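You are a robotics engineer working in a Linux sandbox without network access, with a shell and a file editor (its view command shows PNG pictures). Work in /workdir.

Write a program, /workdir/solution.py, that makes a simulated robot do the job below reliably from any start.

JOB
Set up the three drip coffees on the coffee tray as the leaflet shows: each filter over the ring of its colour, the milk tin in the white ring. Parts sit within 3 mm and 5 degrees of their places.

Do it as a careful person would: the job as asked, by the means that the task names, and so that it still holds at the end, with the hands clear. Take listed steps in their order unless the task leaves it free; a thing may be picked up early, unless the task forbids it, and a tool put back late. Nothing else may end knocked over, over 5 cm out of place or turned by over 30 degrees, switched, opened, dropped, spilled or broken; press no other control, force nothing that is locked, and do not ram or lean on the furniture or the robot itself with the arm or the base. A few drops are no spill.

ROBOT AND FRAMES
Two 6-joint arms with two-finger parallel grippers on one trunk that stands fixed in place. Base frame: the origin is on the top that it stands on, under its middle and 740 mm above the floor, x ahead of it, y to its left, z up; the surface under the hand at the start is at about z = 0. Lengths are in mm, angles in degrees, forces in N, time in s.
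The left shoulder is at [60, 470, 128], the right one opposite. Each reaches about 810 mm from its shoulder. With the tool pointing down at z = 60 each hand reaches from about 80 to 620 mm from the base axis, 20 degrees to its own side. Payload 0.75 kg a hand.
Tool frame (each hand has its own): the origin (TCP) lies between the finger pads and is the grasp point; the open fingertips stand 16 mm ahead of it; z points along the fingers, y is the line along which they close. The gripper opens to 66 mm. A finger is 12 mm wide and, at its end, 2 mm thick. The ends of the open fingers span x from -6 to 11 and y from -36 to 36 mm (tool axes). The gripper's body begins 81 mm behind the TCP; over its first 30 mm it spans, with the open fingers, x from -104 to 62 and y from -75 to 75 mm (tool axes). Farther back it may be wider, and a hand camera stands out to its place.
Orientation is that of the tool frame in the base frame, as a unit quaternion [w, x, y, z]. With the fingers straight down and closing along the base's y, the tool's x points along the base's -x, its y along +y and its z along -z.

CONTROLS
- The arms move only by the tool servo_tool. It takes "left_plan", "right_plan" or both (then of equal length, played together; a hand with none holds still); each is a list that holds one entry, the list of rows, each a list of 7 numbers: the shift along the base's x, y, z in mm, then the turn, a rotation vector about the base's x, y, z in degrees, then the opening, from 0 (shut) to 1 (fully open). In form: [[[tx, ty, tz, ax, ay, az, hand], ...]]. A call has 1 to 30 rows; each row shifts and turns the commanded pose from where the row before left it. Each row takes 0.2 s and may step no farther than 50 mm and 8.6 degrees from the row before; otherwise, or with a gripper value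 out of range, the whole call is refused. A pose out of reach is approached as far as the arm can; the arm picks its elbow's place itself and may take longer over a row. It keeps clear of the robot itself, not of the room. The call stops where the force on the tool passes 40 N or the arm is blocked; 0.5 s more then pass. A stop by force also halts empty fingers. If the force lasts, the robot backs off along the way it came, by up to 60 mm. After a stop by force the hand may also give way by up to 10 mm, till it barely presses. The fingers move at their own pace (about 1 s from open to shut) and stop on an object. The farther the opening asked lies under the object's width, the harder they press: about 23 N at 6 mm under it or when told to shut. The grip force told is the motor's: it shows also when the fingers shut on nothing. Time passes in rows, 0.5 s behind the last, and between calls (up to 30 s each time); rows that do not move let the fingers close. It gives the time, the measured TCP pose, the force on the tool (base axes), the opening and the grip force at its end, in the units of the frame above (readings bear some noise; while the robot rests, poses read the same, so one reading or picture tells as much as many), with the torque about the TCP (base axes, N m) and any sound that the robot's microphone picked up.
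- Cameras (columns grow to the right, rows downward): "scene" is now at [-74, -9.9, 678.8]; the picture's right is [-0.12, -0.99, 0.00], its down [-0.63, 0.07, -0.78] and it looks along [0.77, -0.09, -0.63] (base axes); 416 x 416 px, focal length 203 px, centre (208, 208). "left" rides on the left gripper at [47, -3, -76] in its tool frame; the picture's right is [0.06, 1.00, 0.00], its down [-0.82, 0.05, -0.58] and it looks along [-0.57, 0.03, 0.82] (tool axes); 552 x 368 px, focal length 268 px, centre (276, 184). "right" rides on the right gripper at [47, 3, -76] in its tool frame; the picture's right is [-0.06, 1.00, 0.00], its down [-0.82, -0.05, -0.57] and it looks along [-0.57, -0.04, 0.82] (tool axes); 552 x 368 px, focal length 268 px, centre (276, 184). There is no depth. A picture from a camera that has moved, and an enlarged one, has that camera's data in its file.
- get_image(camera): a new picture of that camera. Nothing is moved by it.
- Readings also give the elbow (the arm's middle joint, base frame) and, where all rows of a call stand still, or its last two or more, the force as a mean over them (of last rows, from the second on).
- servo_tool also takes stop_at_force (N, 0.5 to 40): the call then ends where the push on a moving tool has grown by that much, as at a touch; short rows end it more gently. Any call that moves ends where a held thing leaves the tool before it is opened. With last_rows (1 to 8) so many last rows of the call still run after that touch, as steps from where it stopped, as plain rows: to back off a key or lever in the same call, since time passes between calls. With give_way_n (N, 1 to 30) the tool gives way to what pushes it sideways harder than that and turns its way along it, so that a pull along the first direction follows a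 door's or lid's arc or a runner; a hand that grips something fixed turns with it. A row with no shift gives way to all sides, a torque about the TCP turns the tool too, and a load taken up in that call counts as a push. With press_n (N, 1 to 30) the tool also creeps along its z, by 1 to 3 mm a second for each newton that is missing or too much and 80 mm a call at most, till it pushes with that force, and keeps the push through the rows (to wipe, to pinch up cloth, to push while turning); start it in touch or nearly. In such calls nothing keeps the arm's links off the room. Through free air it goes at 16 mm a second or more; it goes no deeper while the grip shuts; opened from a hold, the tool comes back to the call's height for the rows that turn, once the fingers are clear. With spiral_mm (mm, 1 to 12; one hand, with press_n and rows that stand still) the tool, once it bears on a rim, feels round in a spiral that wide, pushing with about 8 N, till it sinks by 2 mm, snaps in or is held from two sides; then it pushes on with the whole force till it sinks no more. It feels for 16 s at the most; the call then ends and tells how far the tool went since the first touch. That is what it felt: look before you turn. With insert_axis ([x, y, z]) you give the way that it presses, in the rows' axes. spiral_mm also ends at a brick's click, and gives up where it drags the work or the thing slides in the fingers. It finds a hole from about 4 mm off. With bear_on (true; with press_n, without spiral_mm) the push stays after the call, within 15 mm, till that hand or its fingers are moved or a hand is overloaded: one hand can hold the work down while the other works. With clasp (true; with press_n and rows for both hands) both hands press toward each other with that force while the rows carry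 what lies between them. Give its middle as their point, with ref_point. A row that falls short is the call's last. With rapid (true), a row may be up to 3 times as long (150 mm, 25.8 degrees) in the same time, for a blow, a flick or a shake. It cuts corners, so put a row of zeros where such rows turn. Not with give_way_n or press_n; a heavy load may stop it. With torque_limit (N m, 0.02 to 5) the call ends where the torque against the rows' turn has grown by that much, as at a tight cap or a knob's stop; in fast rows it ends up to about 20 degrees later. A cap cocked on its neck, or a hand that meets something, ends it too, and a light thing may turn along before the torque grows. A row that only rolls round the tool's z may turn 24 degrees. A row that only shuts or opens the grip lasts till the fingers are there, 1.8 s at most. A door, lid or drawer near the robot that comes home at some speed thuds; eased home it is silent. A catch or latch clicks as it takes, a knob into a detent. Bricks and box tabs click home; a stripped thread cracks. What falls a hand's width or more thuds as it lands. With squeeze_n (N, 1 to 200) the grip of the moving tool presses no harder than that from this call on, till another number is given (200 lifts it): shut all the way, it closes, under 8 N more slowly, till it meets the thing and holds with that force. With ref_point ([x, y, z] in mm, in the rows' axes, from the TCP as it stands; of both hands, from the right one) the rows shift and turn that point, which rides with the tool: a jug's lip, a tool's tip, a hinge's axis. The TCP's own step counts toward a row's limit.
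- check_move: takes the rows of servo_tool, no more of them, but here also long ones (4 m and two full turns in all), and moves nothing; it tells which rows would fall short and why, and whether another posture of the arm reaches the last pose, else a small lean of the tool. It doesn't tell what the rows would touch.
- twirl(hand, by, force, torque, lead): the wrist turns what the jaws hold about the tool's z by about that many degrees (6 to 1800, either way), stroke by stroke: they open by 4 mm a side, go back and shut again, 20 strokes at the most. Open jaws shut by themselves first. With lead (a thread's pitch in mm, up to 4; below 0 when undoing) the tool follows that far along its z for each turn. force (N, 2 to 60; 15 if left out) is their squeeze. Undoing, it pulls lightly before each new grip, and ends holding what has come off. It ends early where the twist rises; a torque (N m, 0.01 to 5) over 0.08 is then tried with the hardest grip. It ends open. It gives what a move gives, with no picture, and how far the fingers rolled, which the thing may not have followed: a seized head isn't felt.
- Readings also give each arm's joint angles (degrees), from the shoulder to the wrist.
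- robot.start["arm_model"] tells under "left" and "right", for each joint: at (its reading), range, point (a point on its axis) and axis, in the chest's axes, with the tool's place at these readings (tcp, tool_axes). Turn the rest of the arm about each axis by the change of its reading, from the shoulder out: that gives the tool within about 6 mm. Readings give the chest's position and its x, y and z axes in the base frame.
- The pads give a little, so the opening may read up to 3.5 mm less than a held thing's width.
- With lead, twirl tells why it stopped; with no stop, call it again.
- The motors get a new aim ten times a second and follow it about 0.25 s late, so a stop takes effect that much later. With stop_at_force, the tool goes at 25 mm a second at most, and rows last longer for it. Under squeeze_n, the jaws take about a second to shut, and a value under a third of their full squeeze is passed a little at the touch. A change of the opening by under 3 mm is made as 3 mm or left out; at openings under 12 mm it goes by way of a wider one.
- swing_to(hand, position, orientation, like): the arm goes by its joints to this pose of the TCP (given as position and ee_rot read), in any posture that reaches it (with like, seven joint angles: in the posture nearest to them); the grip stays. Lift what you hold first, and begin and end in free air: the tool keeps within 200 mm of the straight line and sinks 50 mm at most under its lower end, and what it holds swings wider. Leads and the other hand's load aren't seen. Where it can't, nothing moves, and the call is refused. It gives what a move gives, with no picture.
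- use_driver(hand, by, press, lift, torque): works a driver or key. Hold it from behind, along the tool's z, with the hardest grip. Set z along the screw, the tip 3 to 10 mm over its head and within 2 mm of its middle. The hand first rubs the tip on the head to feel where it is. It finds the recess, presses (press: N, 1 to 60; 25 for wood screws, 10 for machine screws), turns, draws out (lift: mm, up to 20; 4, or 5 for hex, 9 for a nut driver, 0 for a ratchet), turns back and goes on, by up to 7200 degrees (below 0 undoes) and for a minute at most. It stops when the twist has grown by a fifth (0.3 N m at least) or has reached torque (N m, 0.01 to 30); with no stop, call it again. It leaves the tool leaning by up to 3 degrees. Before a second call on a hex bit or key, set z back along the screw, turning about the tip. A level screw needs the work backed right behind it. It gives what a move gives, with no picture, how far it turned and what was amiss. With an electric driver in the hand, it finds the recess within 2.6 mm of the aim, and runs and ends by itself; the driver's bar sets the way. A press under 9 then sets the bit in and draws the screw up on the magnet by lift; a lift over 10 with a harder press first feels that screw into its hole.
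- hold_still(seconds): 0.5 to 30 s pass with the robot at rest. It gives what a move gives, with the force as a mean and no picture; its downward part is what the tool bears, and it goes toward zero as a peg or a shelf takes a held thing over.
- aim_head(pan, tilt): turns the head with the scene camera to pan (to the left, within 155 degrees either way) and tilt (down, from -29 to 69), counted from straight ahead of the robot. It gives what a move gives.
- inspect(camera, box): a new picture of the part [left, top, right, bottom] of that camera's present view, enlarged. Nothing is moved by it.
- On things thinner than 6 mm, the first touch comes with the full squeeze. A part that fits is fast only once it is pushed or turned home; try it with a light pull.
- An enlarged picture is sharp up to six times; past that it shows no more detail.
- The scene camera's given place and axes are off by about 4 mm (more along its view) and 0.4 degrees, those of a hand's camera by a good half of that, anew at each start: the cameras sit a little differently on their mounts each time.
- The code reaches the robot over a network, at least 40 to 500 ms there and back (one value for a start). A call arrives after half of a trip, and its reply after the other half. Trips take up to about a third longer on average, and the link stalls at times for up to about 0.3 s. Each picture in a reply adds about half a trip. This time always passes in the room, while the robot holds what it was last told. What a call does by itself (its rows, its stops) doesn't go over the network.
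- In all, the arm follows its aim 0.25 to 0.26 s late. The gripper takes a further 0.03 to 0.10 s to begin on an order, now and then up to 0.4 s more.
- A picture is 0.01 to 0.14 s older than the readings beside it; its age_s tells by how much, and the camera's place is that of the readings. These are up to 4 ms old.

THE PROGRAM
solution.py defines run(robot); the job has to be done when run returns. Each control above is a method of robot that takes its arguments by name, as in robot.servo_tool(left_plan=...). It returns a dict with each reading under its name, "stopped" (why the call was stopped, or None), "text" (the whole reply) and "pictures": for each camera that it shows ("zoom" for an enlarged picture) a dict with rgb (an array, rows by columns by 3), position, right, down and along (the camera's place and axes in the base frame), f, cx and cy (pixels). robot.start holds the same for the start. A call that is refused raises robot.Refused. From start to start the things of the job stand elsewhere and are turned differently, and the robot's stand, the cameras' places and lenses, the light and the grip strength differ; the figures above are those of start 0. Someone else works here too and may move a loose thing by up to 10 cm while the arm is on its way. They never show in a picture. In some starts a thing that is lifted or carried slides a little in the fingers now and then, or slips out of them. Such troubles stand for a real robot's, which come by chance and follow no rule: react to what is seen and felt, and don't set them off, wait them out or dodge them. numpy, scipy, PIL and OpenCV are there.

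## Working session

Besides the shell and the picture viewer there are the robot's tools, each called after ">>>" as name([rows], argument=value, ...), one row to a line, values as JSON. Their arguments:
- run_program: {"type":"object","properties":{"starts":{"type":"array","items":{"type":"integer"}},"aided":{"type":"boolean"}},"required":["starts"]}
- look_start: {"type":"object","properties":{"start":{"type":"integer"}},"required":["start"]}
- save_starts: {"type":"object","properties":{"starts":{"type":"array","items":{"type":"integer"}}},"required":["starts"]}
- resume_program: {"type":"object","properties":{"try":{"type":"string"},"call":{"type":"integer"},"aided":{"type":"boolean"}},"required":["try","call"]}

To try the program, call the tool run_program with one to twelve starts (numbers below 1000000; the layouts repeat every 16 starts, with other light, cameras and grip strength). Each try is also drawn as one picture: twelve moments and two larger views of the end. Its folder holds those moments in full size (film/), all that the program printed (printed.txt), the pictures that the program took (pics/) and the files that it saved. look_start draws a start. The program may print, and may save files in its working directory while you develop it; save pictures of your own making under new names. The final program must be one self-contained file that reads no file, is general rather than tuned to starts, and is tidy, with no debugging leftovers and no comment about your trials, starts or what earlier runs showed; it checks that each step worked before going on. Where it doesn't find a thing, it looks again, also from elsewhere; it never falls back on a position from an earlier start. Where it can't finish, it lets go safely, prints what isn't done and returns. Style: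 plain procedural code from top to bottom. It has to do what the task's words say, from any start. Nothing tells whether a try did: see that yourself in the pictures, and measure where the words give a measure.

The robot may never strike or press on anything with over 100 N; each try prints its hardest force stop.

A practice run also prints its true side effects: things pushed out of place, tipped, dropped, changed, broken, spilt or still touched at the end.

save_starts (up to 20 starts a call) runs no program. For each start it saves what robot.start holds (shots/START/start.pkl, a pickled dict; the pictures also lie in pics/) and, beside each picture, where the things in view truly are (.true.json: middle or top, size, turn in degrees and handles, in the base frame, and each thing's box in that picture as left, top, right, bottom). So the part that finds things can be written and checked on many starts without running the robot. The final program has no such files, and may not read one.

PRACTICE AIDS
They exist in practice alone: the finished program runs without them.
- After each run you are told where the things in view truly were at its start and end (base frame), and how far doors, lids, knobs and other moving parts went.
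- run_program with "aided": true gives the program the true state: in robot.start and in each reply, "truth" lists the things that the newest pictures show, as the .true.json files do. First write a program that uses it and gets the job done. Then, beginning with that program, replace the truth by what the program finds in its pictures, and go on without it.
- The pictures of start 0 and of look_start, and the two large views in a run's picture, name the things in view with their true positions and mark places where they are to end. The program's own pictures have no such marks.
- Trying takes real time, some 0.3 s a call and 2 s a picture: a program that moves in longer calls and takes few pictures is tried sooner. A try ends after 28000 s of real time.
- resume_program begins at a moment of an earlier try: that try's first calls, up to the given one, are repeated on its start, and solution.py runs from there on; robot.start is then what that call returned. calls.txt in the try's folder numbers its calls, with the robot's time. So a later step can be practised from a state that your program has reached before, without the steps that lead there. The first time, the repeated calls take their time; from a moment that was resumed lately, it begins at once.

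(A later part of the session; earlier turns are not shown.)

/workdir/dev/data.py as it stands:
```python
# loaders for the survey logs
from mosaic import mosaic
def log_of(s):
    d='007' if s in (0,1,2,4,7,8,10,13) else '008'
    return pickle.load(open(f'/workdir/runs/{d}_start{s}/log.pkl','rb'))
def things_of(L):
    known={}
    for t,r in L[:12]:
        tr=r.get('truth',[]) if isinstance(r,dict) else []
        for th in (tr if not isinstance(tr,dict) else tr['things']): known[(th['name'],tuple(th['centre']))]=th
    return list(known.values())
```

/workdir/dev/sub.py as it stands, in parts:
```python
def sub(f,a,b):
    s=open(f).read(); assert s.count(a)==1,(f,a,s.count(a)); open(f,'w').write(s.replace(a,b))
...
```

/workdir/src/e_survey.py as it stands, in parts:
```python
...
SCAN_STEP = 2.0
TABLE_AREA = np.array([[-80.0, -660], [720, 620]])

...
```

```bash
cd /workdir; cat src/i_track.py src/j_job.py
```

```text
# ---------------------------------------------------------------- keeping track of the table

def note_changes(world):
    """Marks where the head's picture has changed, but for the known parts, and where parts were lost."""
    first, now = world["head"]["tones"], world["latest"]["tones"]
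    difference = now * np.median((first + 1) / (now + 1)) - first
    mask = np.clip(np.linalg.norm(cv2.GaussianBlur(difference, (0, 0), 0.6), axis=2) / 14 - 0.6, 0, 1)
    mask = cv2.morphologyEx(mask, cv2.MORPH_CLOSE, np.ones((7, 7)))
    for parts, mark in ((world["lost"], 0.5), (world["parts"], 0)):
        for part in parts:
            pixels = project(world["head"], skin_of_part(part) @ part["R"].T + part["p"])
            shape = cv2.fillConvexPoly(0 * mask, cv2.convexHull(np.int32(np.rint(pixels))), 1)
            mask = np.maximum(mask, mark * shape) if mark else mask * (1 - shape)
    world["changed"] = cv2.GaussianBlur(mask, (0, 0), 1.2)


def survey(robot, world, area):
    """With both hands parked, an enlarged view of an area of the table."""
    for arm in world["arms"].values():
        park(robot, world, arm)
    whole = robot.get_image(camera="scene")["pictures"]["scene"]
    world["latest"] = view_of(whole)
    world.setdefault("head", world["latest"])
    corners = box_corners([*area[0], 0], [*area[1], 100])
    return head_view(world, stitched(whole, head_tiles(robot, world, corners, 70)))


def first_survey(robot, world):
    """Finds the tray, the mat, the leaflet and the parts. Returns whether the tray was found."""
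    for pan, tilt in ((-6, 50), (0, 44), (-12, 56)):
        robot.aim_head(pan=pan, tilt=tilt)
        world.pop("head", None)
        view = survey(robot, world, WORK_AREA)
        if found := find_rings(view, []):
            break
    else:
        return False
    world["rings"], world["tray"] = found
    world["mat"] = find_mat(view, world["tray"])
    refine_head(view, world, False)
    world["mat"] = find_mat(view, world["tray"])
    find_parts(view, world, WORK_AREA)
    refine_head(view, world, False)
    world["mat"] = find_mat(view, world["tray"])
    refine_head(view, world, True)
    world["leaflet"], world["ground"] = find_leaflet(world["head"]), ground_of(world)
    return True


def forget(world, part):
    """Strikes off a part that isn't where it was thought to be, and what sat on it."""
    world["parts"] = [other for other in world["parts"] if other is not part]
    world["lost"].append(part)
    for other in world["parts"]:
        if other.get("seat") is part:
            forget(world, other)


def follow_tray(view, world):
    """Finds the tray anew if it has been moved, and with it what stands on it."""
    rings = [dict(ring) for ring in world["rings"].values()]
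    placed = [part for part in world["parts"] if part.get("ring")]
    support = fit([(view, ring) for ring in rings], [loose(rings, 0.3, 0.1, world["tray"]["p"])],
                  world["parts"], (2, 1.5))
    if sum((share - 0.25) * count for share, count in support) > 0:
        return
    found = find_rings(view, [])
    if found and np.linalg.norm(found[1]["p"] - world["tray"]["p"]) > 3:
        old, new = ([rings[colour]["p"] for colour in ("white", "red")] for rings in (world["rings"], found[0]))
        twist = np.r_[found[1]["p"] - world["tray"]["p"], turn_of(aligning(unit(old[0] - old[1]), unit(new[0] - new[1])))]
        for body in placed + list(world["rings"].values()) + [world["tray"]]:
            shift_body(body, twist, world["tray"]["p"])
        world["ground"] = ground_of(world)


def search_by_hand(robot, world):
    """Looks for the missing parts with the hands: where they were last, then all over the mat."""
    mat = world["mat"]
    places = [part["p"] for part in world["lost"][::-1] if (part["kind"], part["colour"]) in missing_parts(world)]
    places = places[:2] + [mat["p"] + mat["R"] @ [x, y, 0] for x, y in (
        (150, 100), (110, 330), (-110, 300), (150, -100), (110, -330), (-110, -300))]
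    for place in places:
        if not missing_parts(world):
            return
        arm = world["arms"][min(HANDS, key=lambda hand: np.linalg.norm(place - SHOULDER[hand]))]
        distance = np.interp(np.linalg.norm((place - SHOULDER[arm["hand"]])[:2]),
                             [310, 480, 640, 760], [230, 400, 470, 500])
        arm["opening"] = FULL_OPENING
        pose = overlooking(arm["hand"], place, distance, 235)
        if not (make_ready(robot, world, arm) and travel(robot, world, arm, pose)):
            continue
        view = look(robot, world, arm)
        area = np.clip([place[:2] - 150, place[:2] + 150], *TABLE_AREA)
        find_parts(view, world, area, fallen_too=True, least=0.55)
        for part in world["lost"][::-1]:
            if ((part["kind"], part["colour"]) in missing_parts(world) and part.get("ring")
                    and placed_part(world, part["kind"], part["ring"]) is None
                    and placed_part(world, SEATS[part["kind"]][0], part["ring"]) is part["seat"]):
                part["share"] = 0
                if find_again(view, part, standing(world)) > 0.65:
                    world["parts"].append(part)
                    judge_seat(view, world, part)


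def resurvey(robot, world):
    """Looks over the table again, and finds anew the parts that aren't where they were."""
    view = survey(robot, world, TABLE_AREA)
    follow_tray(view, world)
    covered = [part.get("seat") for part in world["parts"]]
    for part in world["parts"]:
        part["costs"] = {}
        if part["kind"] in ("glass", "plate") and any(part is seat for seat in covered):
            continue
        trial = dict(part)
        share, count = fit([(view, trial)], [freedom(world, trial)], standing(world, part))[0]
        if share < (0.2 if part.get("ring") else 0.35) if count > 25 else part.get("doubted") and not part.get("ring"):
            forget(world, part)
        elif not part.get("ring") and share > 0.5 and np.linalg.norm(trial["p"] - part["p"]) > 3:
            part.update(p=trial["p"], R=trial["R"])
    for part in standing(world):
        part.pop("doubted", None)
    note_changes(world)
    find_parts(view, world, TABLE_AREA, partial(changed_at, world), least=0.72)
    find_parts(view, world, TABLE_AREA, partial(changed_at, world), fallen_too=True, least=0.47)
    search_by_hand(robot, world)


def make_ready(robot, world, arm):
    """Gets the other hand out of the way. Returns whether this one knows where it is."""
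    for other in world["arms"].values():
        if other is not arm:
            park(robot, world, other)
    arm["ready"] = arm.get("ready") or get_bearings(robot, world, arm)
    return arm["ready"]


def set_level(view, world, part, height):
    """Fits a part anew that is known to stand level at that height."""
    rim = part["p"] + part["R"][:, 2] * SHAPES[part["kind"]]["rims"][0][1]
    part.update(p=np.r_[rim[:2], height], R=about_z(yaw_of(part["R"])))
    fit([(view, part)], [loose([part], [1.5, 1.5, 0.2], [0.05, 0.05, 0.5], part["p"])],
        standing(world, part), (2.5, 2, 1.5))


def judge_seat(view, world, part):
    """Notes how a part over its ring is amiss, if it is, and whether to set it once more."""
    goal = goal_of(world, part["kind"], part["ring"])
    seated = abs(part["p"][2] - goal["p"][2]) < 2.5 and tilt_of(part) < 4.5 * DEG
    if seated:
        set_level(view, world, part, goal["p"][2])
    off = np.linalg.norm((part["p"] - world["rings"][part["ring"]]["p"])[:2])
    mendable = np.linalg.norm((part["p"] - goal["p"])[:2]) > 1 and part["kind"] != "disc"
    turned = 0
    if part["kind"] == "chamber":
        turned = abs((yaw_of(part["R"]) - yaw_of(goal["R"]) + np.pi / 2) % np.pi - np.pi / 2)
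    part["fault"] = ("doesn't sit level" if not seated else "is off its place" if off > 3
                     else "is turned" if turned > 5 * DEG else None)
    part["settings"] = part.get("settings", 0) + 1
    part["again"] = (part["settings"] < (5 if part["fault"] else 3)
                     and (not seated or turned > 3 * DEG or off > 2.2 and mendable))


# ---------------------------------------------------------------- taking and setting down

PINCH = np.array([0, 0, 10.0])
# A part is let go this far over its seat, so that it isn't dragged along it.
FALL = 2.8


def release(robot, arm, opening):
    """Opens the fingers and draws them back along their length."""
    arm["held"] = None
    set_opening(robot, arm, opening)
    follow(robot, arm, [backed_off(pose_of(arm), BACK_OFF)])


def check_hold(robot, world, arm, seat=None):
    """Looks how the part sits in the fingers. Returns what went wrong, or None."""
    view = look(robot, world, arm, seat, 0.7)
    if arm["held"]["share"] < 0.35:
        return "it can't be made out in the fingers"
    return "its seat can't be made out" if seat and view["share"] < 0.3 else None


def still_holds(arm):
    return arm["width"] > arm["gripped"] - 6


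def take(robot, world, arm, move):
    """Grips and lifts the part. Returns what went wrong, or None."""
    part = move["part"]
    low, _, width, wide, _ = grip_of(part, move["lean"])
    arm["opening"] = wide
    planned = gripping(part, move["lean"], move["take"])
    if not travel(robot, world, arm, backed_off(planned, BACK_OFF)):
        return "the hand didn't get to it"
    if not check_place(robot, world, arm, part, 1.0, 0.3 if tilt_of(part) < DEG else 3.0):
        forget(world, part)
        return "it isn't where it was"
    pose = gripping(part, move["lean"], move["take"])
    if distance_between(planned, pose) > 20 or any(other.get("doubted") for other in standing(world)):
        return "things have moved"
    pose = leaned(arm["hand"], pose, 3)
    if not (follow(robot, arm, [backed_off(pose, 16)]) and ease_to(robot, arm, pose, PINCH, pose[1][:, 2], 1.3)):
        release(robot, arm, wide)
        return "the fingers didn't get round it"
    set_opening(robot, arm, 0)
    if abs(arm["width"] + 1 - width) > 4.5:
        release(robot, arm, wide)
        forget(world, part)
        return "the fingers didn't close on it"
    pose = pose_of(arm)
    pinched = part["p"] + part["R"][:, 2] * low
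    part["p"] = part["p"] - pose[1][:, 1] * ((pinched - pose[0]) @ pose[1][:, 1])
    arm.update(held=part, hold=hold_of(pose, part), gripped=arm["width"])
    lifted = shifted(pose, (LIFT + depth_of(part)) * UP)
    part.update(seat=None, ring=None, costs={})
    if not (follow(robot, arm, [lifted]) and still_holds(arm)):
        return "it didn't come up with the hand"
    return check_hold(robot, world, arm)


def present_goal(world, move):
    """The move's goal by the latest knowledge of its seat."""
    goal = move["goal"]
    if goal.get("ring") is None:
        return goal
    return setting_down(goal_of(world, goal["kind"], goal["ring"]), move["lean"], move["put"])


def putting(world, arm, move):
    """The tool's pose that brings the part, as it is held, to its goal; None if there is none."""
    hand, (place, held_axes), goal = arm["hand"], arm["hold"], present_goal(world, move)
    seat = goal.get("seat")
    others = [part for part in standing(world, arm["held"]) if part is not seat]
    for swerve in (0,) if goal["kind"] == "chamber" and seat else (0, 10, -10, 20, -20):
        axes = gripping(goal, move["lean"], move["put"] + swerve * DEG)[1]
        axes = aligning(axes @ held_axes[:, 2], goal["R"][:, 2]) @ axes
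        if goal["kind"] == "chamber" and seat:
            off = yaw_of(goal["R"]) - yaw_of(axes @ held_axes)
            axes = about_z((off + np.pi / 2) % np.pi - np.pi / 2) @ axes
        level = axes
        for _ in range(3):
            axes = leaned(hand, (goal["p"] - axes @ place, axes), 3)[1]
        if np.linalg.norm(turn_of(axes @ level.T)) > 2.5 * DEG:
            continue
        for higher in range(25 if goal["kind"] == "disc" and seat else 4):
            pose = goal["p"] - axes @ place + higher * UP, axes
            points, margins = robot_points(hand, [pose, backed_off(pose, 20)], grip_of(goal, move["lean"])[4])
            if (clearance(points, margins, others, [world["leaflet"]]).min() > -2 and reach_left(hand, pose) > 0
                    and clearance(points, margins, [seat] if seat else [], world["ground"]).min() > -1):
                return pose
    return None


def put(robot, world, arm, move, anyhow=False):
    """Carries the held part to its goal and lowers it. Returns what went wrong, or None."""
    hand, goal = arm["hand"], move["goal"]
    seat = goal.get("seat")
    watched = seat if seat and seat["kind"] != "ring" else None
    for _ in range(3):
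        if (pose := putting(world, arm, move)) is None:
            return "it has shifted too far in the fingers"
        rim = goal["p"][2] + move["rise"] - HOVER
        gate = max(0, rim - place_of(pose, arm["hold"][0])[2])
        over = leaned(hand, shifted(pose, (gate + HOVER) * UP), 5)
        if not (travel(robot, world, arm, over, anyhow) and still_holds(arm)):
            return "it didn't get to its place"
        for stop_at_height, tolerance in ((FALL, 0.7), (FALL, 0.9)) if seat else ((1.5, 3),):
            if (trouble := check_hold(robot, world, arm, watched)) and not anyhow:
                return trouble
            if (pose := putting(world, arm, move)) is None:
                return "it has shifted too far in the fingers"
            arrived = ease_to(robot, arm, shifted(pose, stop_at_height * UP), arm["hold"][0], -UP, tolerance,
                              gate - stop_at_height)
            if not still_holds(arm):
                return "it slipped out"
            if not arrived:
                break
        if arrived or anyhow:
            return None
        follow(robot, arm, [over])
    return "it doesn't go into its seat"


def let_go(robot, world, arm, move):
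    """Opens the fingers, backs off, and looks whether the part stands where it should."""
    part, goal = arm["held"], move["goal"]
    part.update(carried(pose_of(arm), arm["hold"]))
    release(robot, arm, grip_of(part, move["lean"])[4])
    if goal.get("ring"):
        height = goal_of(world, part["kind"], goal["ring"])["p"][2]
    else:
        height = resting(world, part["p"][None, :2])[0][0, 2]
    part.update(p=np.r_[part["p"][:2], height], R=about_z(yaw_of(part["R"])),
                seat=goal.get("seat"), ring=goal.get("ring"))
    if not (view := check_place(robot, world, arm, part, [2, 2, 1], [1.5, 1.5, 3])):
        forget(world, part)
        return "it isn't where it was let go"
    if goal.get("ring"):
        judge_seat(view, world, part)
    elif rests_level(world, part):
        set_level(view, world, part, height)
    return None


def set_aside(robot, world, arm, move):
    """After trouble, sets down what the hand holds on a free spot nearby."""
    part, hand = arm["held"], arm["hand"]
    here = pose_of(arm)[0]
    spots = sorted(free_spots(world, part), key=lambda pair: np.linalg.norm((pair[0] - here)[:2]) / 50
                   + max(0, 30 - pair[1]) / 4 + stretch(hand, pair[0]))
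    for spot, _ in spots[::2]:
        if not still_holds(arm):
            break
        azimuth = heading_of(hand, spot)
        stop = setting_down(dict(part, p=spot, R=np.eye(3), seat=None, ring=None), move["lean"], azimuth)
        aside = dict(move, goal=stop, put=azimuth, rise=HOVER)
        if putting(world, arm, aside) is not None and put(robot, world, arm, aside, anyhow=True) is None:
            let_go(robot, world, arm, aside)
            return
    lose(robot, world, arm, move)


def lose(robot, world, arm, move):
    """Takes the hand away from a part that has left it, and notes where that part may be."""
    part, goal = arm["held"], move["goal"]
    part.update(carried(pose_of(arm), arm["hold"]))
    if goal.get("ring") and np.linalg.norm((part["p"] - goal["p"])[:2]) < 20:
        part.update({key: goal_of(world, part["kind"], goal["ring"])[key] for key in ("p", "seat", "ring")})
    forget(world, part)
    release(robot, arm, arm["width"] + 6 if still_holds(arm) else grip_of(part, move["lean"])[4])


def do_move(robot, world, move):
    """Takes a part and sets it down. Returns what went wrong, or None."""
    arm, part = world["arms"][move["hand"]], move["part"]
    if not make_ready(robot, world, arm):
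        return "the hand's camera doesn't make out the table"
    trouble = take(robot, world, arm, move) or put(robot, world, arm, move)
    if trouble is None:
        return let_go(robot, world, arm, move)
    if arm["held"] and not still_holds(arm):
        lose(robot, world, arm, move)
        return "it slipped out"
    part.setdefault("failed", []).append(move)
    if arm["held"]:
        set_aside(robot, world, arm, move)
    return trouble


# ---------------------------------------------------------------- the job

MOST_MOVES, MOST_TROUBLES = 70, 14


def name_of(kind, colour):
    return f"{colour} {kind}" if colour else kind


def set_up(robot, world):
    """Moves part after part. It ends when a fresh look shows nothing more that can be done."""
    search_by_hand(robot, world)
    troubles, just_looked = 0, False
    for _ in range(MOST_MOVES):
        move = next_move(world)
        if move is None and just_looked or troubles == MOST_TROUBLES:
            return
        trouble = do_move(robot, world, move) if move else None
        if trouble:
            print(f"The {name_of(move['part']['kind'], move['part']['colour'])}: {trouble}.")
            troubles += 1
        just_looked = move is None
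        if trouble or move is None or any(part.get("doubted") for part in standing(world)):
            resurvey(robot, world)


def report(world):
    faults = [f"there is no {goal['kind']} at the {goal['ring']} ring" for goal in open_goals(world, COUNT)]
    faults += [f"the {part['kind']} at the {part['ring']} ring {part['fault']}"
               for part in world["parts"] if part.get("ring") and part["fault"]]
    print("Not done: " + "; ".join(faults) + "." if faults else "The three coffees and the tin are set up.")


def run(robot):
    world = {"arms": {hand: new_arm(hand, robot.start) for hand in HANDS}, "parts": [], "lost": []}
    rows = [[[0, 0, 20, 0, 0, 0, 1]] * 2]
    robot.servo_tool(left_plan=rows, right_plan=rows)
    for hand, arm in world["arms"].items():
        swing(robot, arm, (HOME[hand], pointing(0, 0)))
    if not first_survey(robot, world):
        print("Not done: the coffee tray wasn't found, and nothing was moved.")
        return
    set_up(robot, world)
    for arm in world["arms"].values():
        park(robot, world, arm)
    report(world)
```

```bash
cd /workdir; cat dev/t14.py dev/t17.py dev/sub.py dev/build.sh dev/lib.py; cat dev/x_drop.py; cat dev/x_log.py
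```

```text
exec(open('dev/lib.py').read()); exec(open('dev/data.py').read())
import time
def do(s):
    L=log_of(s); truth=truth_parts(things_of(L)); t0=time.time()
    whole=L[0][1]['pictures']['scene']; tiles=[r['pictures']['zoom'] for t,r in L if t=='tile']
    world={'head':view_of(whole),'whole':whole,'lost':[]}; view=view_of(stitched(whole,tiles)); p0,R0=view['p'].copy(),view['R'].copy()
    world['rings'],world['tray']=find_rings(view,[]); world['mat']=find_mat(view,world['tray']); world['parts']=[]
    refine_head(view,world,False); world['mat']=find_mat(view,world['tray'])
    find_parts(view,world,WORK_AREA)
    refine_head(view,world,False); world['mat']=find_mat(view,world['tray']); refine_head(view,world,True); t1=time.time()
    A=[];B=[];M=[]
    for p in world['parts']+list(world['rings'].values()):
        c=[t for t in truth if t['kind']==p['kind'] and t['colour']==p['colour']]
        if not c: continue
        t=min(c,key=lambda t:np.linalg.norm(middle_of(t)-middle_of(p))); M.append((p,t))
    A=np.array([middle_of(p) for p,t in M]);B=np.array([middle_of(t) for p,t in M])
    ok=np.linalg.norm(A-B,axis=1)<15; X=np.c_[np.tile([1,0],ok.sum()),np.tile([0,1],ok.sum()),np.c_[-A[ok,1],A[ok,0]].ravel()]
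    k=np.linalg.lstsq(X,(B-A)[ok,:2].ravel(),rcond=None)[0]; E=B-A-np.c_[k[0]-k[2]*A[:,1],k[1]+k[2]*A[:,0],0*A[:,0]]
    print(s,'n',len(world['parts']),'t %.0f'%(t1-t0),'minshare %.2f'%min(p['share'] for p in world['parts']),'cam',view['p']-p0,turn_of(view['R']@R0.T)/DEG,'med',np.median(abs(E),0))
    for (p,t),e in zip(M,E):
        tilt=np.degrees(np.arccos(min(1,p['R'][2,2]))); dy=(np.degrees(np.arctan2(p['R'][1,0],p['R'][0,0])-np.arctan2(t['R'][1,0],t['R'][0,0]))+90)%180-90
        if np.linalg.norm(e[:2])>1.8 or abs(e[2])>2 or abs(tilt-t.get('tilt',0))>3 or (p['kind']=='chamber' and abs(dy)>3): print('   ',p['kind'],p['colour'],p['p'],'e',e,'tilt %.0f/%d'%(tilt,t.get('tilt',0)),'dyaw %.0f'%dy,'%.2f'%p.get('share',0))
    cv2.imwrite(f'viz/d{s}.png',draw(view,world['parts']+list(world['rings'].values())+[world['mat']],1))
    pickle.dump({k:v for k,v in world.items()},open(f'/tmp/world{s}.pkl','wb'))
for s in (eval(sys.argv[1]) if len(sys.argv)>1 else range(16)): do(s)
exec(open('dev/lib.py').read()); exec(open('dev/data.py').read())
import time
def do(s):
    W=pickle.load(open(f'/tmp/world{s}.pkl','rb')); W['leaflet']=find_leaflet(W['head']); W['ground']=ground_of(W); t0=time.time(); out=[]
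    for k in range(30):
        if not open_goals(W,COUNT): break
        m=next_move(W)
        if m is None: out.append('STUCK '+str([(p['kind'],p['colour'],p['p'].round()) for p in W['parts'] if not p.get('ring')][:3])); break
        p,g=m['part'],m['goal']; h=m['hand']
        txt='%s%s>%s %s%.0f/%.0f/%.0f c%.0f'%(p['kind'][:2],(p['colour'] or ' ')[0].upper().strip(),(g.get('ring') or '(%d,%d)'%tuple(g['p'][:2]))[:None if not g.get('ring') else 1],h[0].upper(),m['lean']/DEG,(m['take']-heading_of(h,p['p']))/DEG,(m['put']-heading_of(h,g['p']))/DEG,m['cost'])
        if not g.get('ring'): txt='**(%d,%d)'%tuple(p['p'][:2])+txt
        if not g.get('ring') or m['cost']>11: out.append(txt)
        p.update(costs={},p=g['p'].copy(),R=about_z(yaw_of(g['R'])),ring=g.get('ring'),seat=g.get('seat'))
        if p['kind']=='disc' and g.get('ring'): p['p'][2]=126
        if not g.get('ring'): p['p'][2]=22 if p['p'][2]>20 else 8
    print(s,'t%.0f'%(time.time()-t0),k,' | '.join(out),flush=True)
for s in eval(sys.argv[1]): do(s)
def sub(f,a,b):
    s=open(f).read(); assert s.count(a)==1,(f,a,s.count(a)); open(f,'w').write(s.replace(a,b))
def between(f,start,end,b):
    s=open(f).read(); i=s.index(start); j=s.index(end,i) if end else len(s); open(f,'w').write(s[:i]+b+s[j:])
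#!/bin/bash
# dev/build.sh [extra files]: solution.py = src parts + extras
cd /workdir
cat src/[a-y]_*.py "$@" > solution.py
python3 -m py_compile solution.py && echo built $(wc -l < solution.py) lines
import glob,pickle,sys,json
sys.path.insert(0,'/workdir/dev')
for _f in sorted(glob.glob('/workdir/src/[a-y]_*.py')): exec(compile(open(_f).read(),_f,'exec'))
np.set_printoptions(precision=2,suppress=True,linewidth=200)
def truth_parts(things):
    out=[]
    for t in things:
        n=t['name']; c=np.array(t['centre'])
        if 'tray' in n:
            for col,dx,dy in (('white',1,1),('teal',1,-1),('gold',-1,1),('red',-1,-1)):
                out.append(new_part('ring',col,[c[0]+52*dx,c[1]+52*dy,22]))
            continue
        kind=[k for k in ('glass','tin','plate','chamber','disc','lid') if k in n.split()]
        if not kind: continue
        kind=kind[0]; col=n.split()[0] if kind in('plate','chamber','lid') else None
        p=new_part(kind,col,c-[0,0,HEIGHT[kind]/2],about_z(t['yaw']*DEG)); p['tilt']=t['tilt']; p['handles']=True
        out.append(p)
    return out
def draw(view,parts,scale=2,only=None,col=(255,0,255)):
    im=cv2.resize(view['rgb'][:,:,::-1],None,fx=scale,fy=scale,interpolation=cv2.INTER_CUBIC)
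    for part in (only or parts):
        P,T=visible_outline(view,part,parts)
        for u in project(view,P):
            x,y=np.rint((u+.5)*scale-.5).astype(int); im[y:y+1+(scale>1),x:x+1+(scale>1)]=col
    return im
def mat(q): return Rotation.from_quat([q[1],q[2],q[3],q[0]]).as_matrix()
def shade(view,im,D=300):
    h,w=view['rgb'].shape[:2]; uu,vv=np.meshgrid(np.arange(w),np.arange(h))
    d=np.c_[(uu.ravel()-view['centre'][0])/view['f'],(vv.ravel()-view['centre'][1])/view['f'],np.ones(h*w)]@view['R'].T
    m=hidden_by_blocks(view['p']+D*d,view['p'],view['blocks']).reshape(h,w).astype(np.uint8)
    m=cv2.resize(m,im.shape[1::-1],interpolation=cv2.INTER_NEAREST)
    cv2.drawContours(im,cv2.findContours(m,cv2.RETR_LIST,cv2.CHAIN_APPROX_NONE)[0],-1,(0,255,0),1); return im


# ======== experiment: how parts come to rest after a fall
_look2=look
def look(robot,world,*a,**k):
    v=_look2(robot,world,*a,**k)
    for p in standing(world): p.pop('doubted',None)
    return v
def set_up(robot, world):
    rng=np.random.default_rng(int(abs(world['tray']['p'][0]*1000)))
    _S['world']=world
    for part in list(world['parts']):
        goal=dict(part,p=np.r_[part['p'][:2],8],R=about_z(yaw_of(part['R'])),seat=None,ring=None,failed=[])
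        part['failed']=[dict(hand=h,lean=l*DEG,take=heading_of(h,part['p'])) for h in HANDS for l in (0,8)]
        move=best_move(world,part,goal,standing(world,part))
        if not move: continue
        for p in standing(world): p.pop('doubted',None)
        arm=world['arms'][move['hand']]
        if not make_ready(robot,world,arm): continue
        t=take(robot,world,arm,move)
        if t:
            note('TROUBLE',t)
            if arm['held']: release(robot,arm,66)
            continue
        h=rng.uniform(50,140); pose=raised(arm['hand'],pose_of(arm),pose_of(arm)[0][2]+h,0)
        tip=rng.uniform(10,45)*DEG*rng.choice([-1,1]); p2=(pose[0],turn(pose[1][:,1]*tip)@pose[1])
        if reach_left(arm['hand'],p2)<5: tip=-tip; p2=(pose[0],turn(pose[1][:,1]*tip)@pose[1])
        if reach_left(arm['hand'],p2)<5: tip=0; p2=pose
        follow(robot,arm,[pose,p2]); arm['held']=None; pose=p2
        arm['opening']=min(66,arm['width']+6)
        follow(robot,arm,[raised(arm['hand'],pose,pose[0][2]+40,20)])
        r=robot.hold_still(seconds=2)
        arm['opening']=66
        d=np.interp(np.linalg.norm((part['p']-SHOULDER[arm['hand']])[:2]),[310,480,640,760],[230,400,470,500])
        travel(robot,world,arm,overlooking(arm['hand'],part['p'],d,235),True)
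        look(robot,world,arm)
        ts=[t for t in _LOG[-1][2].get('truth',[]) if part['kind'] in t['name'].split() and (part['colour'] or '') in t['name']]
        t=min(ts,key=lambda t:np.linalg.norm(np.array(t['centre'])-part['p']),default=None)
        note('DROP',_nm(part),part['p'].round(),'h %.0f lean %.0f tip %.0f'%(h+16,move['lean']/DEG,tip/DEG),t and (t['centre'],t['tilt'],t['yaw']))
        if t: part['p']=np.r_[t['centre'][:2],8.]; part['R']=np.eye(3)
    _SNAP['r%d'%(_S['n']+1)]=_cp.deepcopy(_light(world)); survey(robot,world,WIDER_AREA)
def report(world): pass


# ======== dev logging
import pickle as _pk, time as _tm, traceback as _tb, copy as _cp
_LOG=[]; _SNAP={}; _TXT=[]; _S={'n':0,'truth':[], 't0':_tm.process_time()}
np.set_printoptions(precision=1,suppress=True,linewidth=200)
def note(*a):
    _TXT.append('%3d '%_S['n']+' '.join(str(x) for x in a))
def _strip(r): return dict(r,pictures={k:{a:b for a,b in p.items() if a!='rgb'} for k,p in r.get('pictures',{}).items()})
class _Rec:
    def __init__(s,robot):
        s.r=robot; s.start=robot.start; s.Refused=robot.Refused; _LOG.append(('start',{},_strip(robot.start)))
    def __getattr__(s,name):
        f=getattr(s.r,name)
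        def g(**kw):
            _S['n']+=1
            r=f(**kw); _LOG.append((name,kw,_strip(r)))
            if r.get('stopped'): note('STOPPED',name,r['stopped'])
            if 'time' in r: _S['time']=r['time']
            for k in r:
                if 'sound' in k or 'hear' in k: note('SOUND',r[k])
            return r
        return g
def _nm(p): return p['kind']+':'+str(p['colour'] or '')
def _light(world): return {k:v for k,v in world.items() if k not in('head','latest','changed')}
_o={k:globals()[k] for k in 'look do_move run ease_to resurvey follow judge_seat find_again forget set_aside search_by_hand find_parts putting'.split()}
def look(robot,world,arm,watched=None,*a,**k):
    _SNAP[_S['n']+1]=_cp.deepcopy((_light(world),arm,watched,a))
    p0=pose_of(arm); h0=arm.get('hold'); w0=None if watched is None else dict(watched)
    v=_o['look'](robot,world,arm,watched,*a,**k); d=twist_between(p0,pose_of(arm)); t='   look f%.2f d%s %s'%(v['share'],d[:3],d[3:]/DEG)
    if arm['held']: d=twist_between(h0,arm['hold']); t+=' held %.2f %s %s w%.1f'%(arm['held']['share'],d[:3],d[3:]/DEG,arm['width'])
    if watched is not None: d=twist_between((w0['p'],w0['R']),(watched['p'],watched['R'])); t+=' %s %.2f %s %s'%(watched['kind'],watched.get('share',0),d[:3],d[3:]/DEG)
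    note(t)
    for p in standing(world):
        if p.get('doubted'): note('DOUBT',_nm(p),p['p'])
    return v
def find_again(view,part,others):
    w0=dict(part); r=_o['find_again'](view,part,others); d=twist_between((w0['p'],w0['R']),(part['p'],part['R'])); note('AGAIN',_nm(part),'%.2f>%.2f'%(w0.get('share',0),r),d[:3],d[3:]/DEG); return r
def ease_to(robot,arm,pose,point,way,tol,gate=0.0):
    n=_S['n']; r=_o['ease_to'](robot,arm,pose,point,way,tol,gate); note('   ease' if r else 'EASE FAILED',_S['n']-n,place_of(pose_of(arm),point)-place_of(pose,point),'tilt %.1f'%(np.linalg.norm(turn_of(pose_of(arm)[1]@pose[1].T))/DEG)); return r
def forget(world,part): note('FORGET',_nm(part),part['p']); _o['forget'](world,part)
def set_aside(*a): note('ASIDE'); _o['set_aside'](*a)
def search_by_hand(robot,world):
    if missing_parts(world): note('HANDSEARCH',missing_parts(world))
    _o['search_by_hand'](robot,world)
def find_parts(view,world,*a,**k):
    n=len(world['parts']); wanted=missing_parts(world); _o['find_parts'](view,world,*a,**k); r=world['parts'][n:]
    if len(wanted)>8: note('FOUND',len(r),'least %.2f'%min(p['share'] for p in r))
    elif wanted: note('FOUND',[(_nm(p),middle_of(p).round().tolist(),p['R'][:,2].round(2).tolist(),round(float(p['share']),2)) for p in r])
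def resurvey(robot,world,*a,**k):
    _SNAP['r%d'%(_S['n']+1)]=_cp.deepcopy(_light(world)); note('RESURVEY'); r=_o['resurvey'](robot,world,*a,**k)
    if missing_parts(world): note('MISSING',missing_parts(world))
    return r
def judge_seat(view,world,p):
    z=p['p'][2]; tilt=np.arccos(min(1,p['R'][2,2]))/DEG; _o['judge_seat'](view,world,p)
    note('REDO off' if p['again'] else '   ok off',(p['p']-world['rings'][p['ring']]['p'])[:2].round(1),'dz %.1f tilt %.1f'%(z-goal_of(world,p['kind'],p['ring'])['p'][2],tilt),'yaw %.1f'%((yaw_of(p['R'])-yaw_of(world['tray']['R']))/DEG%180-90) if p['kind']=='chamber' else '',p['fault'] or '')
def do_move(robot,world,m):
    _S['world']=world; p,g,h=m['part'],m['goal'],m['hand']
    note('MOVE t%.0f'%_S.get('time',0),_nm(p),p['p'].round(),'->',g.get('ring') or g['p'].round(),h,'lean %.0f take %.0f put %.0f cost %.0f'%(m['lean']/DEG,(m['take']-heading_of(h,p['p']))/DEG,(m['put']-heading_of(h,g['p']))/DEG,m['cost']))
    t=_o['do_move'](robot,world,m)
    if t: note('TROUBLE',t)
    return t
def run(robot):
    try: _o['run'](_Rec(robot))
    except Exception: note('CRASH',_tb.format_exc()); print(_tb.format_exc()[-600:])
    note('END cpu %.0f'%(_tm.process_time()-_S['t0']))
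    if type(robot).__name__!='Replay':
        open('notes.txt','w').write('\n'.join(_TXT)+'\n'); _pk.dump((_LOG,_SNAP,{k:v for k,v in _S.get('world',{}).get('head',{}).items() if k in('p','R','f','centre')}),open('log.pkl','wb'))
```

```bash
cd /workdir; cat dev/t56.py; cat dev/t49.py; cat dev/ev.sh; ls runs
```

```text
# build a true world for each drop run (fallen parts fitted near their true middles), cached
from t49 import *
import time,os
def true_world(run):
    R,w,view,truth=last_survey(run)
    ns=[n for n,(name,kw,r) in enumerate(R.L) if name=='get_image' and kw['camera']=='scene']
    w['head'].update(tones=view_of(R.reply(ns[0])['pictures']['scene'])['tones']); w['lost']=[]
    whole=R.reply(ns[-1])['pictures']['scene']
    f=f'/workdir/dev/cache/true_{run}.pkl'
    if os.path.exists(f): w['parts']=pickle.load(open(f,'rb')); return w,view,whole
    truth=[t for t in truth if 'tilt' in t and t['centre'][2]>0 and any(k in t['name'].split() for k in COUNT)]
    ts=[]
    for t in truth:
        if not any(np.linalg.norm(np.array(t['centre'])-u['centre'])<10 for u in ts): ts.append(t)
    w['parts']=[]
    for t in sorted(ts,key=lambda t:t['tilt']):
        kind=[k for k in COUNT if k in t['name'].split()][0]; col=t['name'].split()[0] if kind in('plate','chamber','lid') else None
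        best=None
        for h in (range(0,360,10) if t['tilt']>5 else [0]):
            Rm=about_z(h*DEG)@about_y(t['tilt']*DEG); p=new_part(kind,col,np.array(t['centre'])-Rm[:,2]*HEIGHT[kind]/2,Rm)
            P,T=visible_outline(view,p,standing(w))
            if len(P)<10: continue
            tw,sc=best_twist(view,P,T,tilts_and_shifts(p,[(1.5,5)]*2,3,0),middle_of(p),1.5); shift_body(p,tw,middle_of(p))
            p['share']=fit([(view,p)],[freedom(w,p)],standing(w),(4,3,2,1.5))[0][0]
            if best is None or p['share']>best['share']: best=p
        if best is None: continue
        w['parts'].append(best)
        if kind=='chamber': turn_handles(view,best,standing(w,best))
        if kind=='tin' and is_fallen(best): read_label(view,best,[])
    os.makedirs('/workdir/dev/cache',exist_ok=True); pickle.dump(w['parts'],open(f,'wb'))
    return w,view,whole
if __name__=='__main__':
  for run in sys.argv[1:]:
    w,view,whole=true_world(run); allp=list(w['parts']); print(run,len(allp))
    _mp=missing_parts
    for p in allp:
        if p['R'][2,2]>0.99: continue
        w['parts']=[q for q in allp if q is not p]; w['latest']=view_of(whole); w['lost']=[p]*(not is_fallen(p)); note_changes(w); w['lost']=[]; t0=time.time()
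        lib_missing=[(p['kind'],p['colour'])]
        import lib; lib.missing_parts=lambda world: list(lib_missing)
        find_parts(view,w,TABLE_AREA,partial(changed_at,w),True,0.2)
        txt='  %s %s tilt %.0f true share %.2f | %.0fs '%(p['kind'],middle_of(p).round(),np.arccos(p['R'][2,2])/DEG,p['share'],time.time()-t0)
        if len(w['parts'])==len(allp):
            q=w['parts'][-1]; txt+='found %.2f off %s ang %.0f'%(q['share'],(middle_of(q)-middle_of(p)).round(),np.arccos(np.clip(q['R'][:,2]@p['R'][:,2],-1,1))/DEG)
            w['parts']=list(allp); note_changes(w); find_parts(view,w,TABLE_AREA,partial(changed_at,w),True,0.2)
            if len(w['parts'])>len(allp): q=w['parts'][-1]; txt+=' | next %.2f at %s'%(q['share'],middle_of(q).round())
        print(txt,flush=True)
from lib import *
from replay import *
import copy
def last_survey(run):
    R=Replay(run); k=[k for k in R.S if isinstance(k,str)][-1]; w=copy.deepcopy(R.S[k]); 
    n=max(n for n,(name,kw,r) in enumerate(R.L) if name=='get_image' and kw['camera']=='scene')
    whole=R.reply(n)['pictures']['scene']; tiles=[]; m=n+1
    while m<len(R.L) and R.L[m][0]=='inspect': tiles.append(R.reply(m)['pictures']['zoom']); m+=1
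    w['head']=dict(view_of(whole),p=R.H['p'],R=R.H['R'])
    truth={ (t['name'],tuple(t['centre'])):t for k in range(n,m) for t in R.L[k][2].get('truth',[])}
    return R,w,head_view(w,stitched(whole,tiles)),list(truth.values())
if __name__=='__main__':
    ims=[]
    for run in sys.argv[1:]:
        R,w,view,truth=last_survey(run); ims.append(view['rgb'][60:,60:1900,::-1]); print(view['rgb'].shape,view['f'])
        print([(t['name'],t['centre'],t['tilt']) for t in truth if t.get('tilt',0)>25])
    W=min(i.shape[1] for i in ims); cv2.imwrite('/workdir/viz/a.png',np.vstack([i[:,:W] for i in ims]))
#!/bin/bash
# events of runs, with the move that they belong to
for r in "$@"; do echo "== $r"; awk '/ MOVE /{m=$0; next} /^ *[0-9]+ [A-Z][A-Z]/{if(m!=""&&$2!="END"&&!($2=="FOUND"&&$4=="least")){print m; m=""} print}' /workdir/runs/$r/notes.txt | cut -c1-220; done
002_start1
003_start0
004_start0
004_start1
005_start0
006_start0
007_start0
007_start1
007_start10
007_start13
007_start2
007_start4
007_start7
007_start8
008_start11
008_start12
008_start14
008_start15
008_start3
008_start5
008_start6
008_start9
009_start12
010_start12
011_start12
012_start5
013_start0
013_start1
013_start11
013_start13
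013_start2
013_start4
013_start8
013_start9
014_start10
014_start12
014_start13
014_start14
014_start15
014_start2
014_start3
014_start5
014_start6
014_start7
014_start8
015_start3
016_start3
016_start5
017_start13
017_start2
017_start6
017_start8
018_start10
018_start3
018_start5
018_start9
019_start3
019_start5
019_start9
020_start100
020_start101
020_start102
020_start103
020_start104
020_start105
020_start106
020_start107
020_start108
020_start109
020_start110
020_start111
```

```bash
cd /workdir
python3 - <<'E'
exec(open('dev/sub.py').read())
sub('src/e_survey.py','TABLE_AREA = np.array([[-80.0, -660], [720, 620]])','TABLE_AREA = np.array([[-120.0, -630], [700, 620]])')
E
export OMP_NUM_THREADS=1; (time python3 dev/t14.py "range(0,8)" > /tmp/a1.txt 2>&1 &  time python3 dev/t14.py "range(8,16)" > /tmp/a2.txt 2>&1; wait); cat /tmp/a1.txt /tmp/a2.txt | cut -c1-200
```

```text
0 n 16 t 10 minshare 0.70 cam [ 2.11  5.81 -4.94] [-0.52  0.19  0.  ] med [0.12 0.12 0.16]
1 n 16 t 10 minshare 0.61 cam [ 0.11 -0.1   0.12] [ 0.01  0.01 -0.  ] med [0.27 0.15 0.04]
2 n 16 t 12 minshare 0.57 cam [ 0.66  3.38 -8.5 ] [-0.3   0.06  0.  ] med [0.21 0.14 0.11]
    chamber teal [ 509.45 -433.28    3.05] e [-1.26  1.44  1.77] tilt 13/13 dyaw 1 0.82
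3 n 16 t 12 minshare 0.70 cam [-0.36 -1.38 -5.2 ] [ 0.12 -0.03 -0.  ] med [0.09 0.11 0.13]
4 n 16 t 10 minshare 0.62 cam [-3.14  0.93  2.8 ] [-0.08 -0.28  0.  ] med [0.14 0.06 0.13]
5 n 16 t 10 minshare 0.54 cam [ 0.78  1.21 -1.46] [-0.11  0.07 -0.  ] med [0.2  0.12 0.04]
6 n 16 t 12 minshare 0.68 cam [-1.12 -0.19 -3.77] [ 0.02 -0.1  -0.  ] med [0.1  0.09 0.09]
7 n 16 t 12 minshare 0.62 cam [1.8  2.93 3.47] [-0.26  0.16  0.  ] med [0.22 0.1  0.1 ]
8 n 16 t 10 minshare 0.68 cam [-2.63 -2.19 -8.24] [ 0.2  -0.24 -0.  ] med [0.14 0.13 0.14]
9 n 16 t 11 minshare 0.72 cam [ 3.83  3.25 -3.67] [-0.29  0.34 -0.  ] med [0.18 0.11 0.11]
10 n 16 t 11 minshare 0.72 cam [-0.53  1.14 -5.93] [-0.1  -0.05  0.  ] med [0.21 0.18 0.13]
11 n 16 t 12 minshare 0.68 cam [ 0.38  1.87 -2.11] [-0.17  0.03 -0.  ] med [0.27 0.2  0.04]
12 n 16 t 11 minshare 0.70 cam [ 0.2   1.24 -1.74] [-0.11  0.02  0.  ] med [0.09 0.07 0.07]
13 n 16 t 11 minshare 0.66 cam [ 3.36 -0.21 -1.26] [ 0.02  0.3  -0.  ] med [0.31 0.22 0.13]
    plate gold [670.37 -35.51   4.85] e [-1.67  0.03  2.04] tilt 17/18 dyaw -21 0.88
14 n 16 t 11 minshare 0.71 cam [ 1.5  -1.33 -4.95] [ 0.12  0.13 -0.  ] med [0.53 0.32 0.13]
15 n 16 t 12 minshare 0.65 cam [-2.28 -1.11  0.92] [ 0.1 -0.2 -0. ] med [0.23 0.11 0.11]
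real	1m30.880s
user	1m26.488s
sys	0m1.872s

real	1m31.038s
user	1m26.235s
sys	0m2.520s
```

```bash
cd /workdir; export OMP_NUM_THREADS=1; (time python3 dev/t17.py "range(0,8)" > /tmp/a1.txt 2>&1 &  time python3 dev/t17.py "range(8,16)" > /tmp/a2.txt 2>&1; wait); cat /tmp/a1.txt /tmp/a2.txt | cut -c1-420
```

```text
0 t16 20 **(654,-60)di>(376,-361) R44/0/-12 c24 | **(680,241)di>(501,340) L40/0/-24 c15 | **(589,332)liT>(483,-11) L24/12/0 c16 | **(483,-11)liT>(520,-163) R24/0/0 c10 | chR>r L40/60/-19 c12
1 t41 21 **(397,41)chR>(374,56) L8/48/-22 c13 | **(592,137)liT>(482,-117) L44/24/0 c19 | **(482,-117)liT>(608,-321) R8/0/0 c4 | **(664,-35)liR>(482,-117) R68/0/-24 c52 | **(482,-117)liR>(428,-429) R8/0/-24 c6 | ti>w L44/-24/0 c11 | di>g L36/-36/0 c15
2 t18 19 **(497,238)liT>(477,-18) L24/0/0 c17 | **(477,-18)liT>(549,-368) R19/24/-24 c11 | **(662,-20)liR>(549,-170) R68/0/24 c52
3 t14 20 **(499,234)liT>(480,-22) L28/-48/0 c15 | **(480,-22)liT>(374,-390) R19/0/0 c8 | **(647,19)liR>(480,-22) L48/-12/-12 c32 | **(480,-22)liR>(607,-353) R19/0/0 c5
4 t22 20 **(392,92)chR>(477,-66) L36/72/-14 c19 | **(477,-66)chR>(567,-397) R14/0/0 c5 | **(497,190)liT>(477,-66) L36/0/0 c14 | **(477,-66)liT>(567,-235) R14/0/0 c6 | di>g L40/0/0 c17 | liR>r L48/0/0 c13
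5 t10 18 **(325,267)liT>(482,-18) L28/-36/0 c16 | **(482,-18)liT>(573,-223) R19/0/0 c10
6 t13 18 **(495,240)liT>(475,-17) L32/0/-36 c17 | **(475,-17)liT>(584,-186) R19/0/0 c8 | plT>t R40/36/0 c12 | liR>r L56/0/0 c21
7 t15 20 **(367,184)chR>(488,-16) L32/0/-11 c13 | **(488,-16)chR>(434,-366) R24/0/0 c6 | **(557,329)liT>(488,-16) L28/-24/-12 c16 | **(488,-16)liT>(596,-204) R24/0/0 c9 | di>g L36/0/0 c14
8 t23 19 **(490,235)liT>(471,-21) L24/0/0 c13 | **(471,-21)liT>(527,-371) R19/0/0 c8 | **(651,-24)liR>(580,-208) R48/0/24 c22
9 t19 19 **(682,-78)di>(543,-219) R60/0/24 c44 | **(531,256)liT>(486,-14) L28/12/0 c18 | **(486,-14)liT>(488,-166) R19/0/-24 c13 | liR>r L60/0/0 c26
10 t22 20 **(395,90)chR>(480,-67) L40/-84/10 c20 | **(480,-67)chR>(481,-219) R14/0/0 c5 | **(500,189)liT>(480,-67) L36/0/0 c15 | **(480,-67)liT>(554,-417) R14/0/12 c6 | di>t R48/12/0 c28 | liR>r L52/0/0 c15
11 t14 17 **(662,-19)plG>(524,-174) R56/12/60 c47 | chR>r L40/-96/5 c14 | di>r L40/-12/0 c16 | liT>t L56/-24/0 c21
12 t19 18 **(655,38)liR>(486,-16) L48/0/-12 c26 | **(486,-16)liR>(595,-221) R32/12/0 c8 | plT>t R48/0/0 c11 | chR>r L40/-72/14 c11 | liT>t L52/0/0 c19
13 t34 21 **(670,-35)plG>(592,-254) R68/-12/24 c55 | **(400,92)chR>(484,-67) L40/-84/9 c20 | **(484,-67)chR>(556,-416) R14/0/0 c4 | **(418,201)liT>(484,-67) L36/-36/0 c22 | **(484,-67)liT>(448,-254) R14/0/36 c12 | liR>r L56/0/0 c20
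14 t22 22 **(405,132)chR>(476,324) L0/60/-18 c14 | **(674,-90)di>(554,-378) R60/0/-24 c42 | **(512,228)liT>(488,-28) L28/12/0 c16 | **(488,-28)liT>(522,-180) R19/0/0 c9 | **(656,39)liR>(488,-28) L48/0/0 c24 | **(488,-28)liR>(592,-289) R19/0/0 c7
15 t12 16 liT>t L52/24/0 c17 | liR>r L56/0/0 c22
real	2m34.984s
user	2m33.186s
sys	0m0.299s

real	2m50.784s
user	5m21.958s
sys	0m0.628s
```

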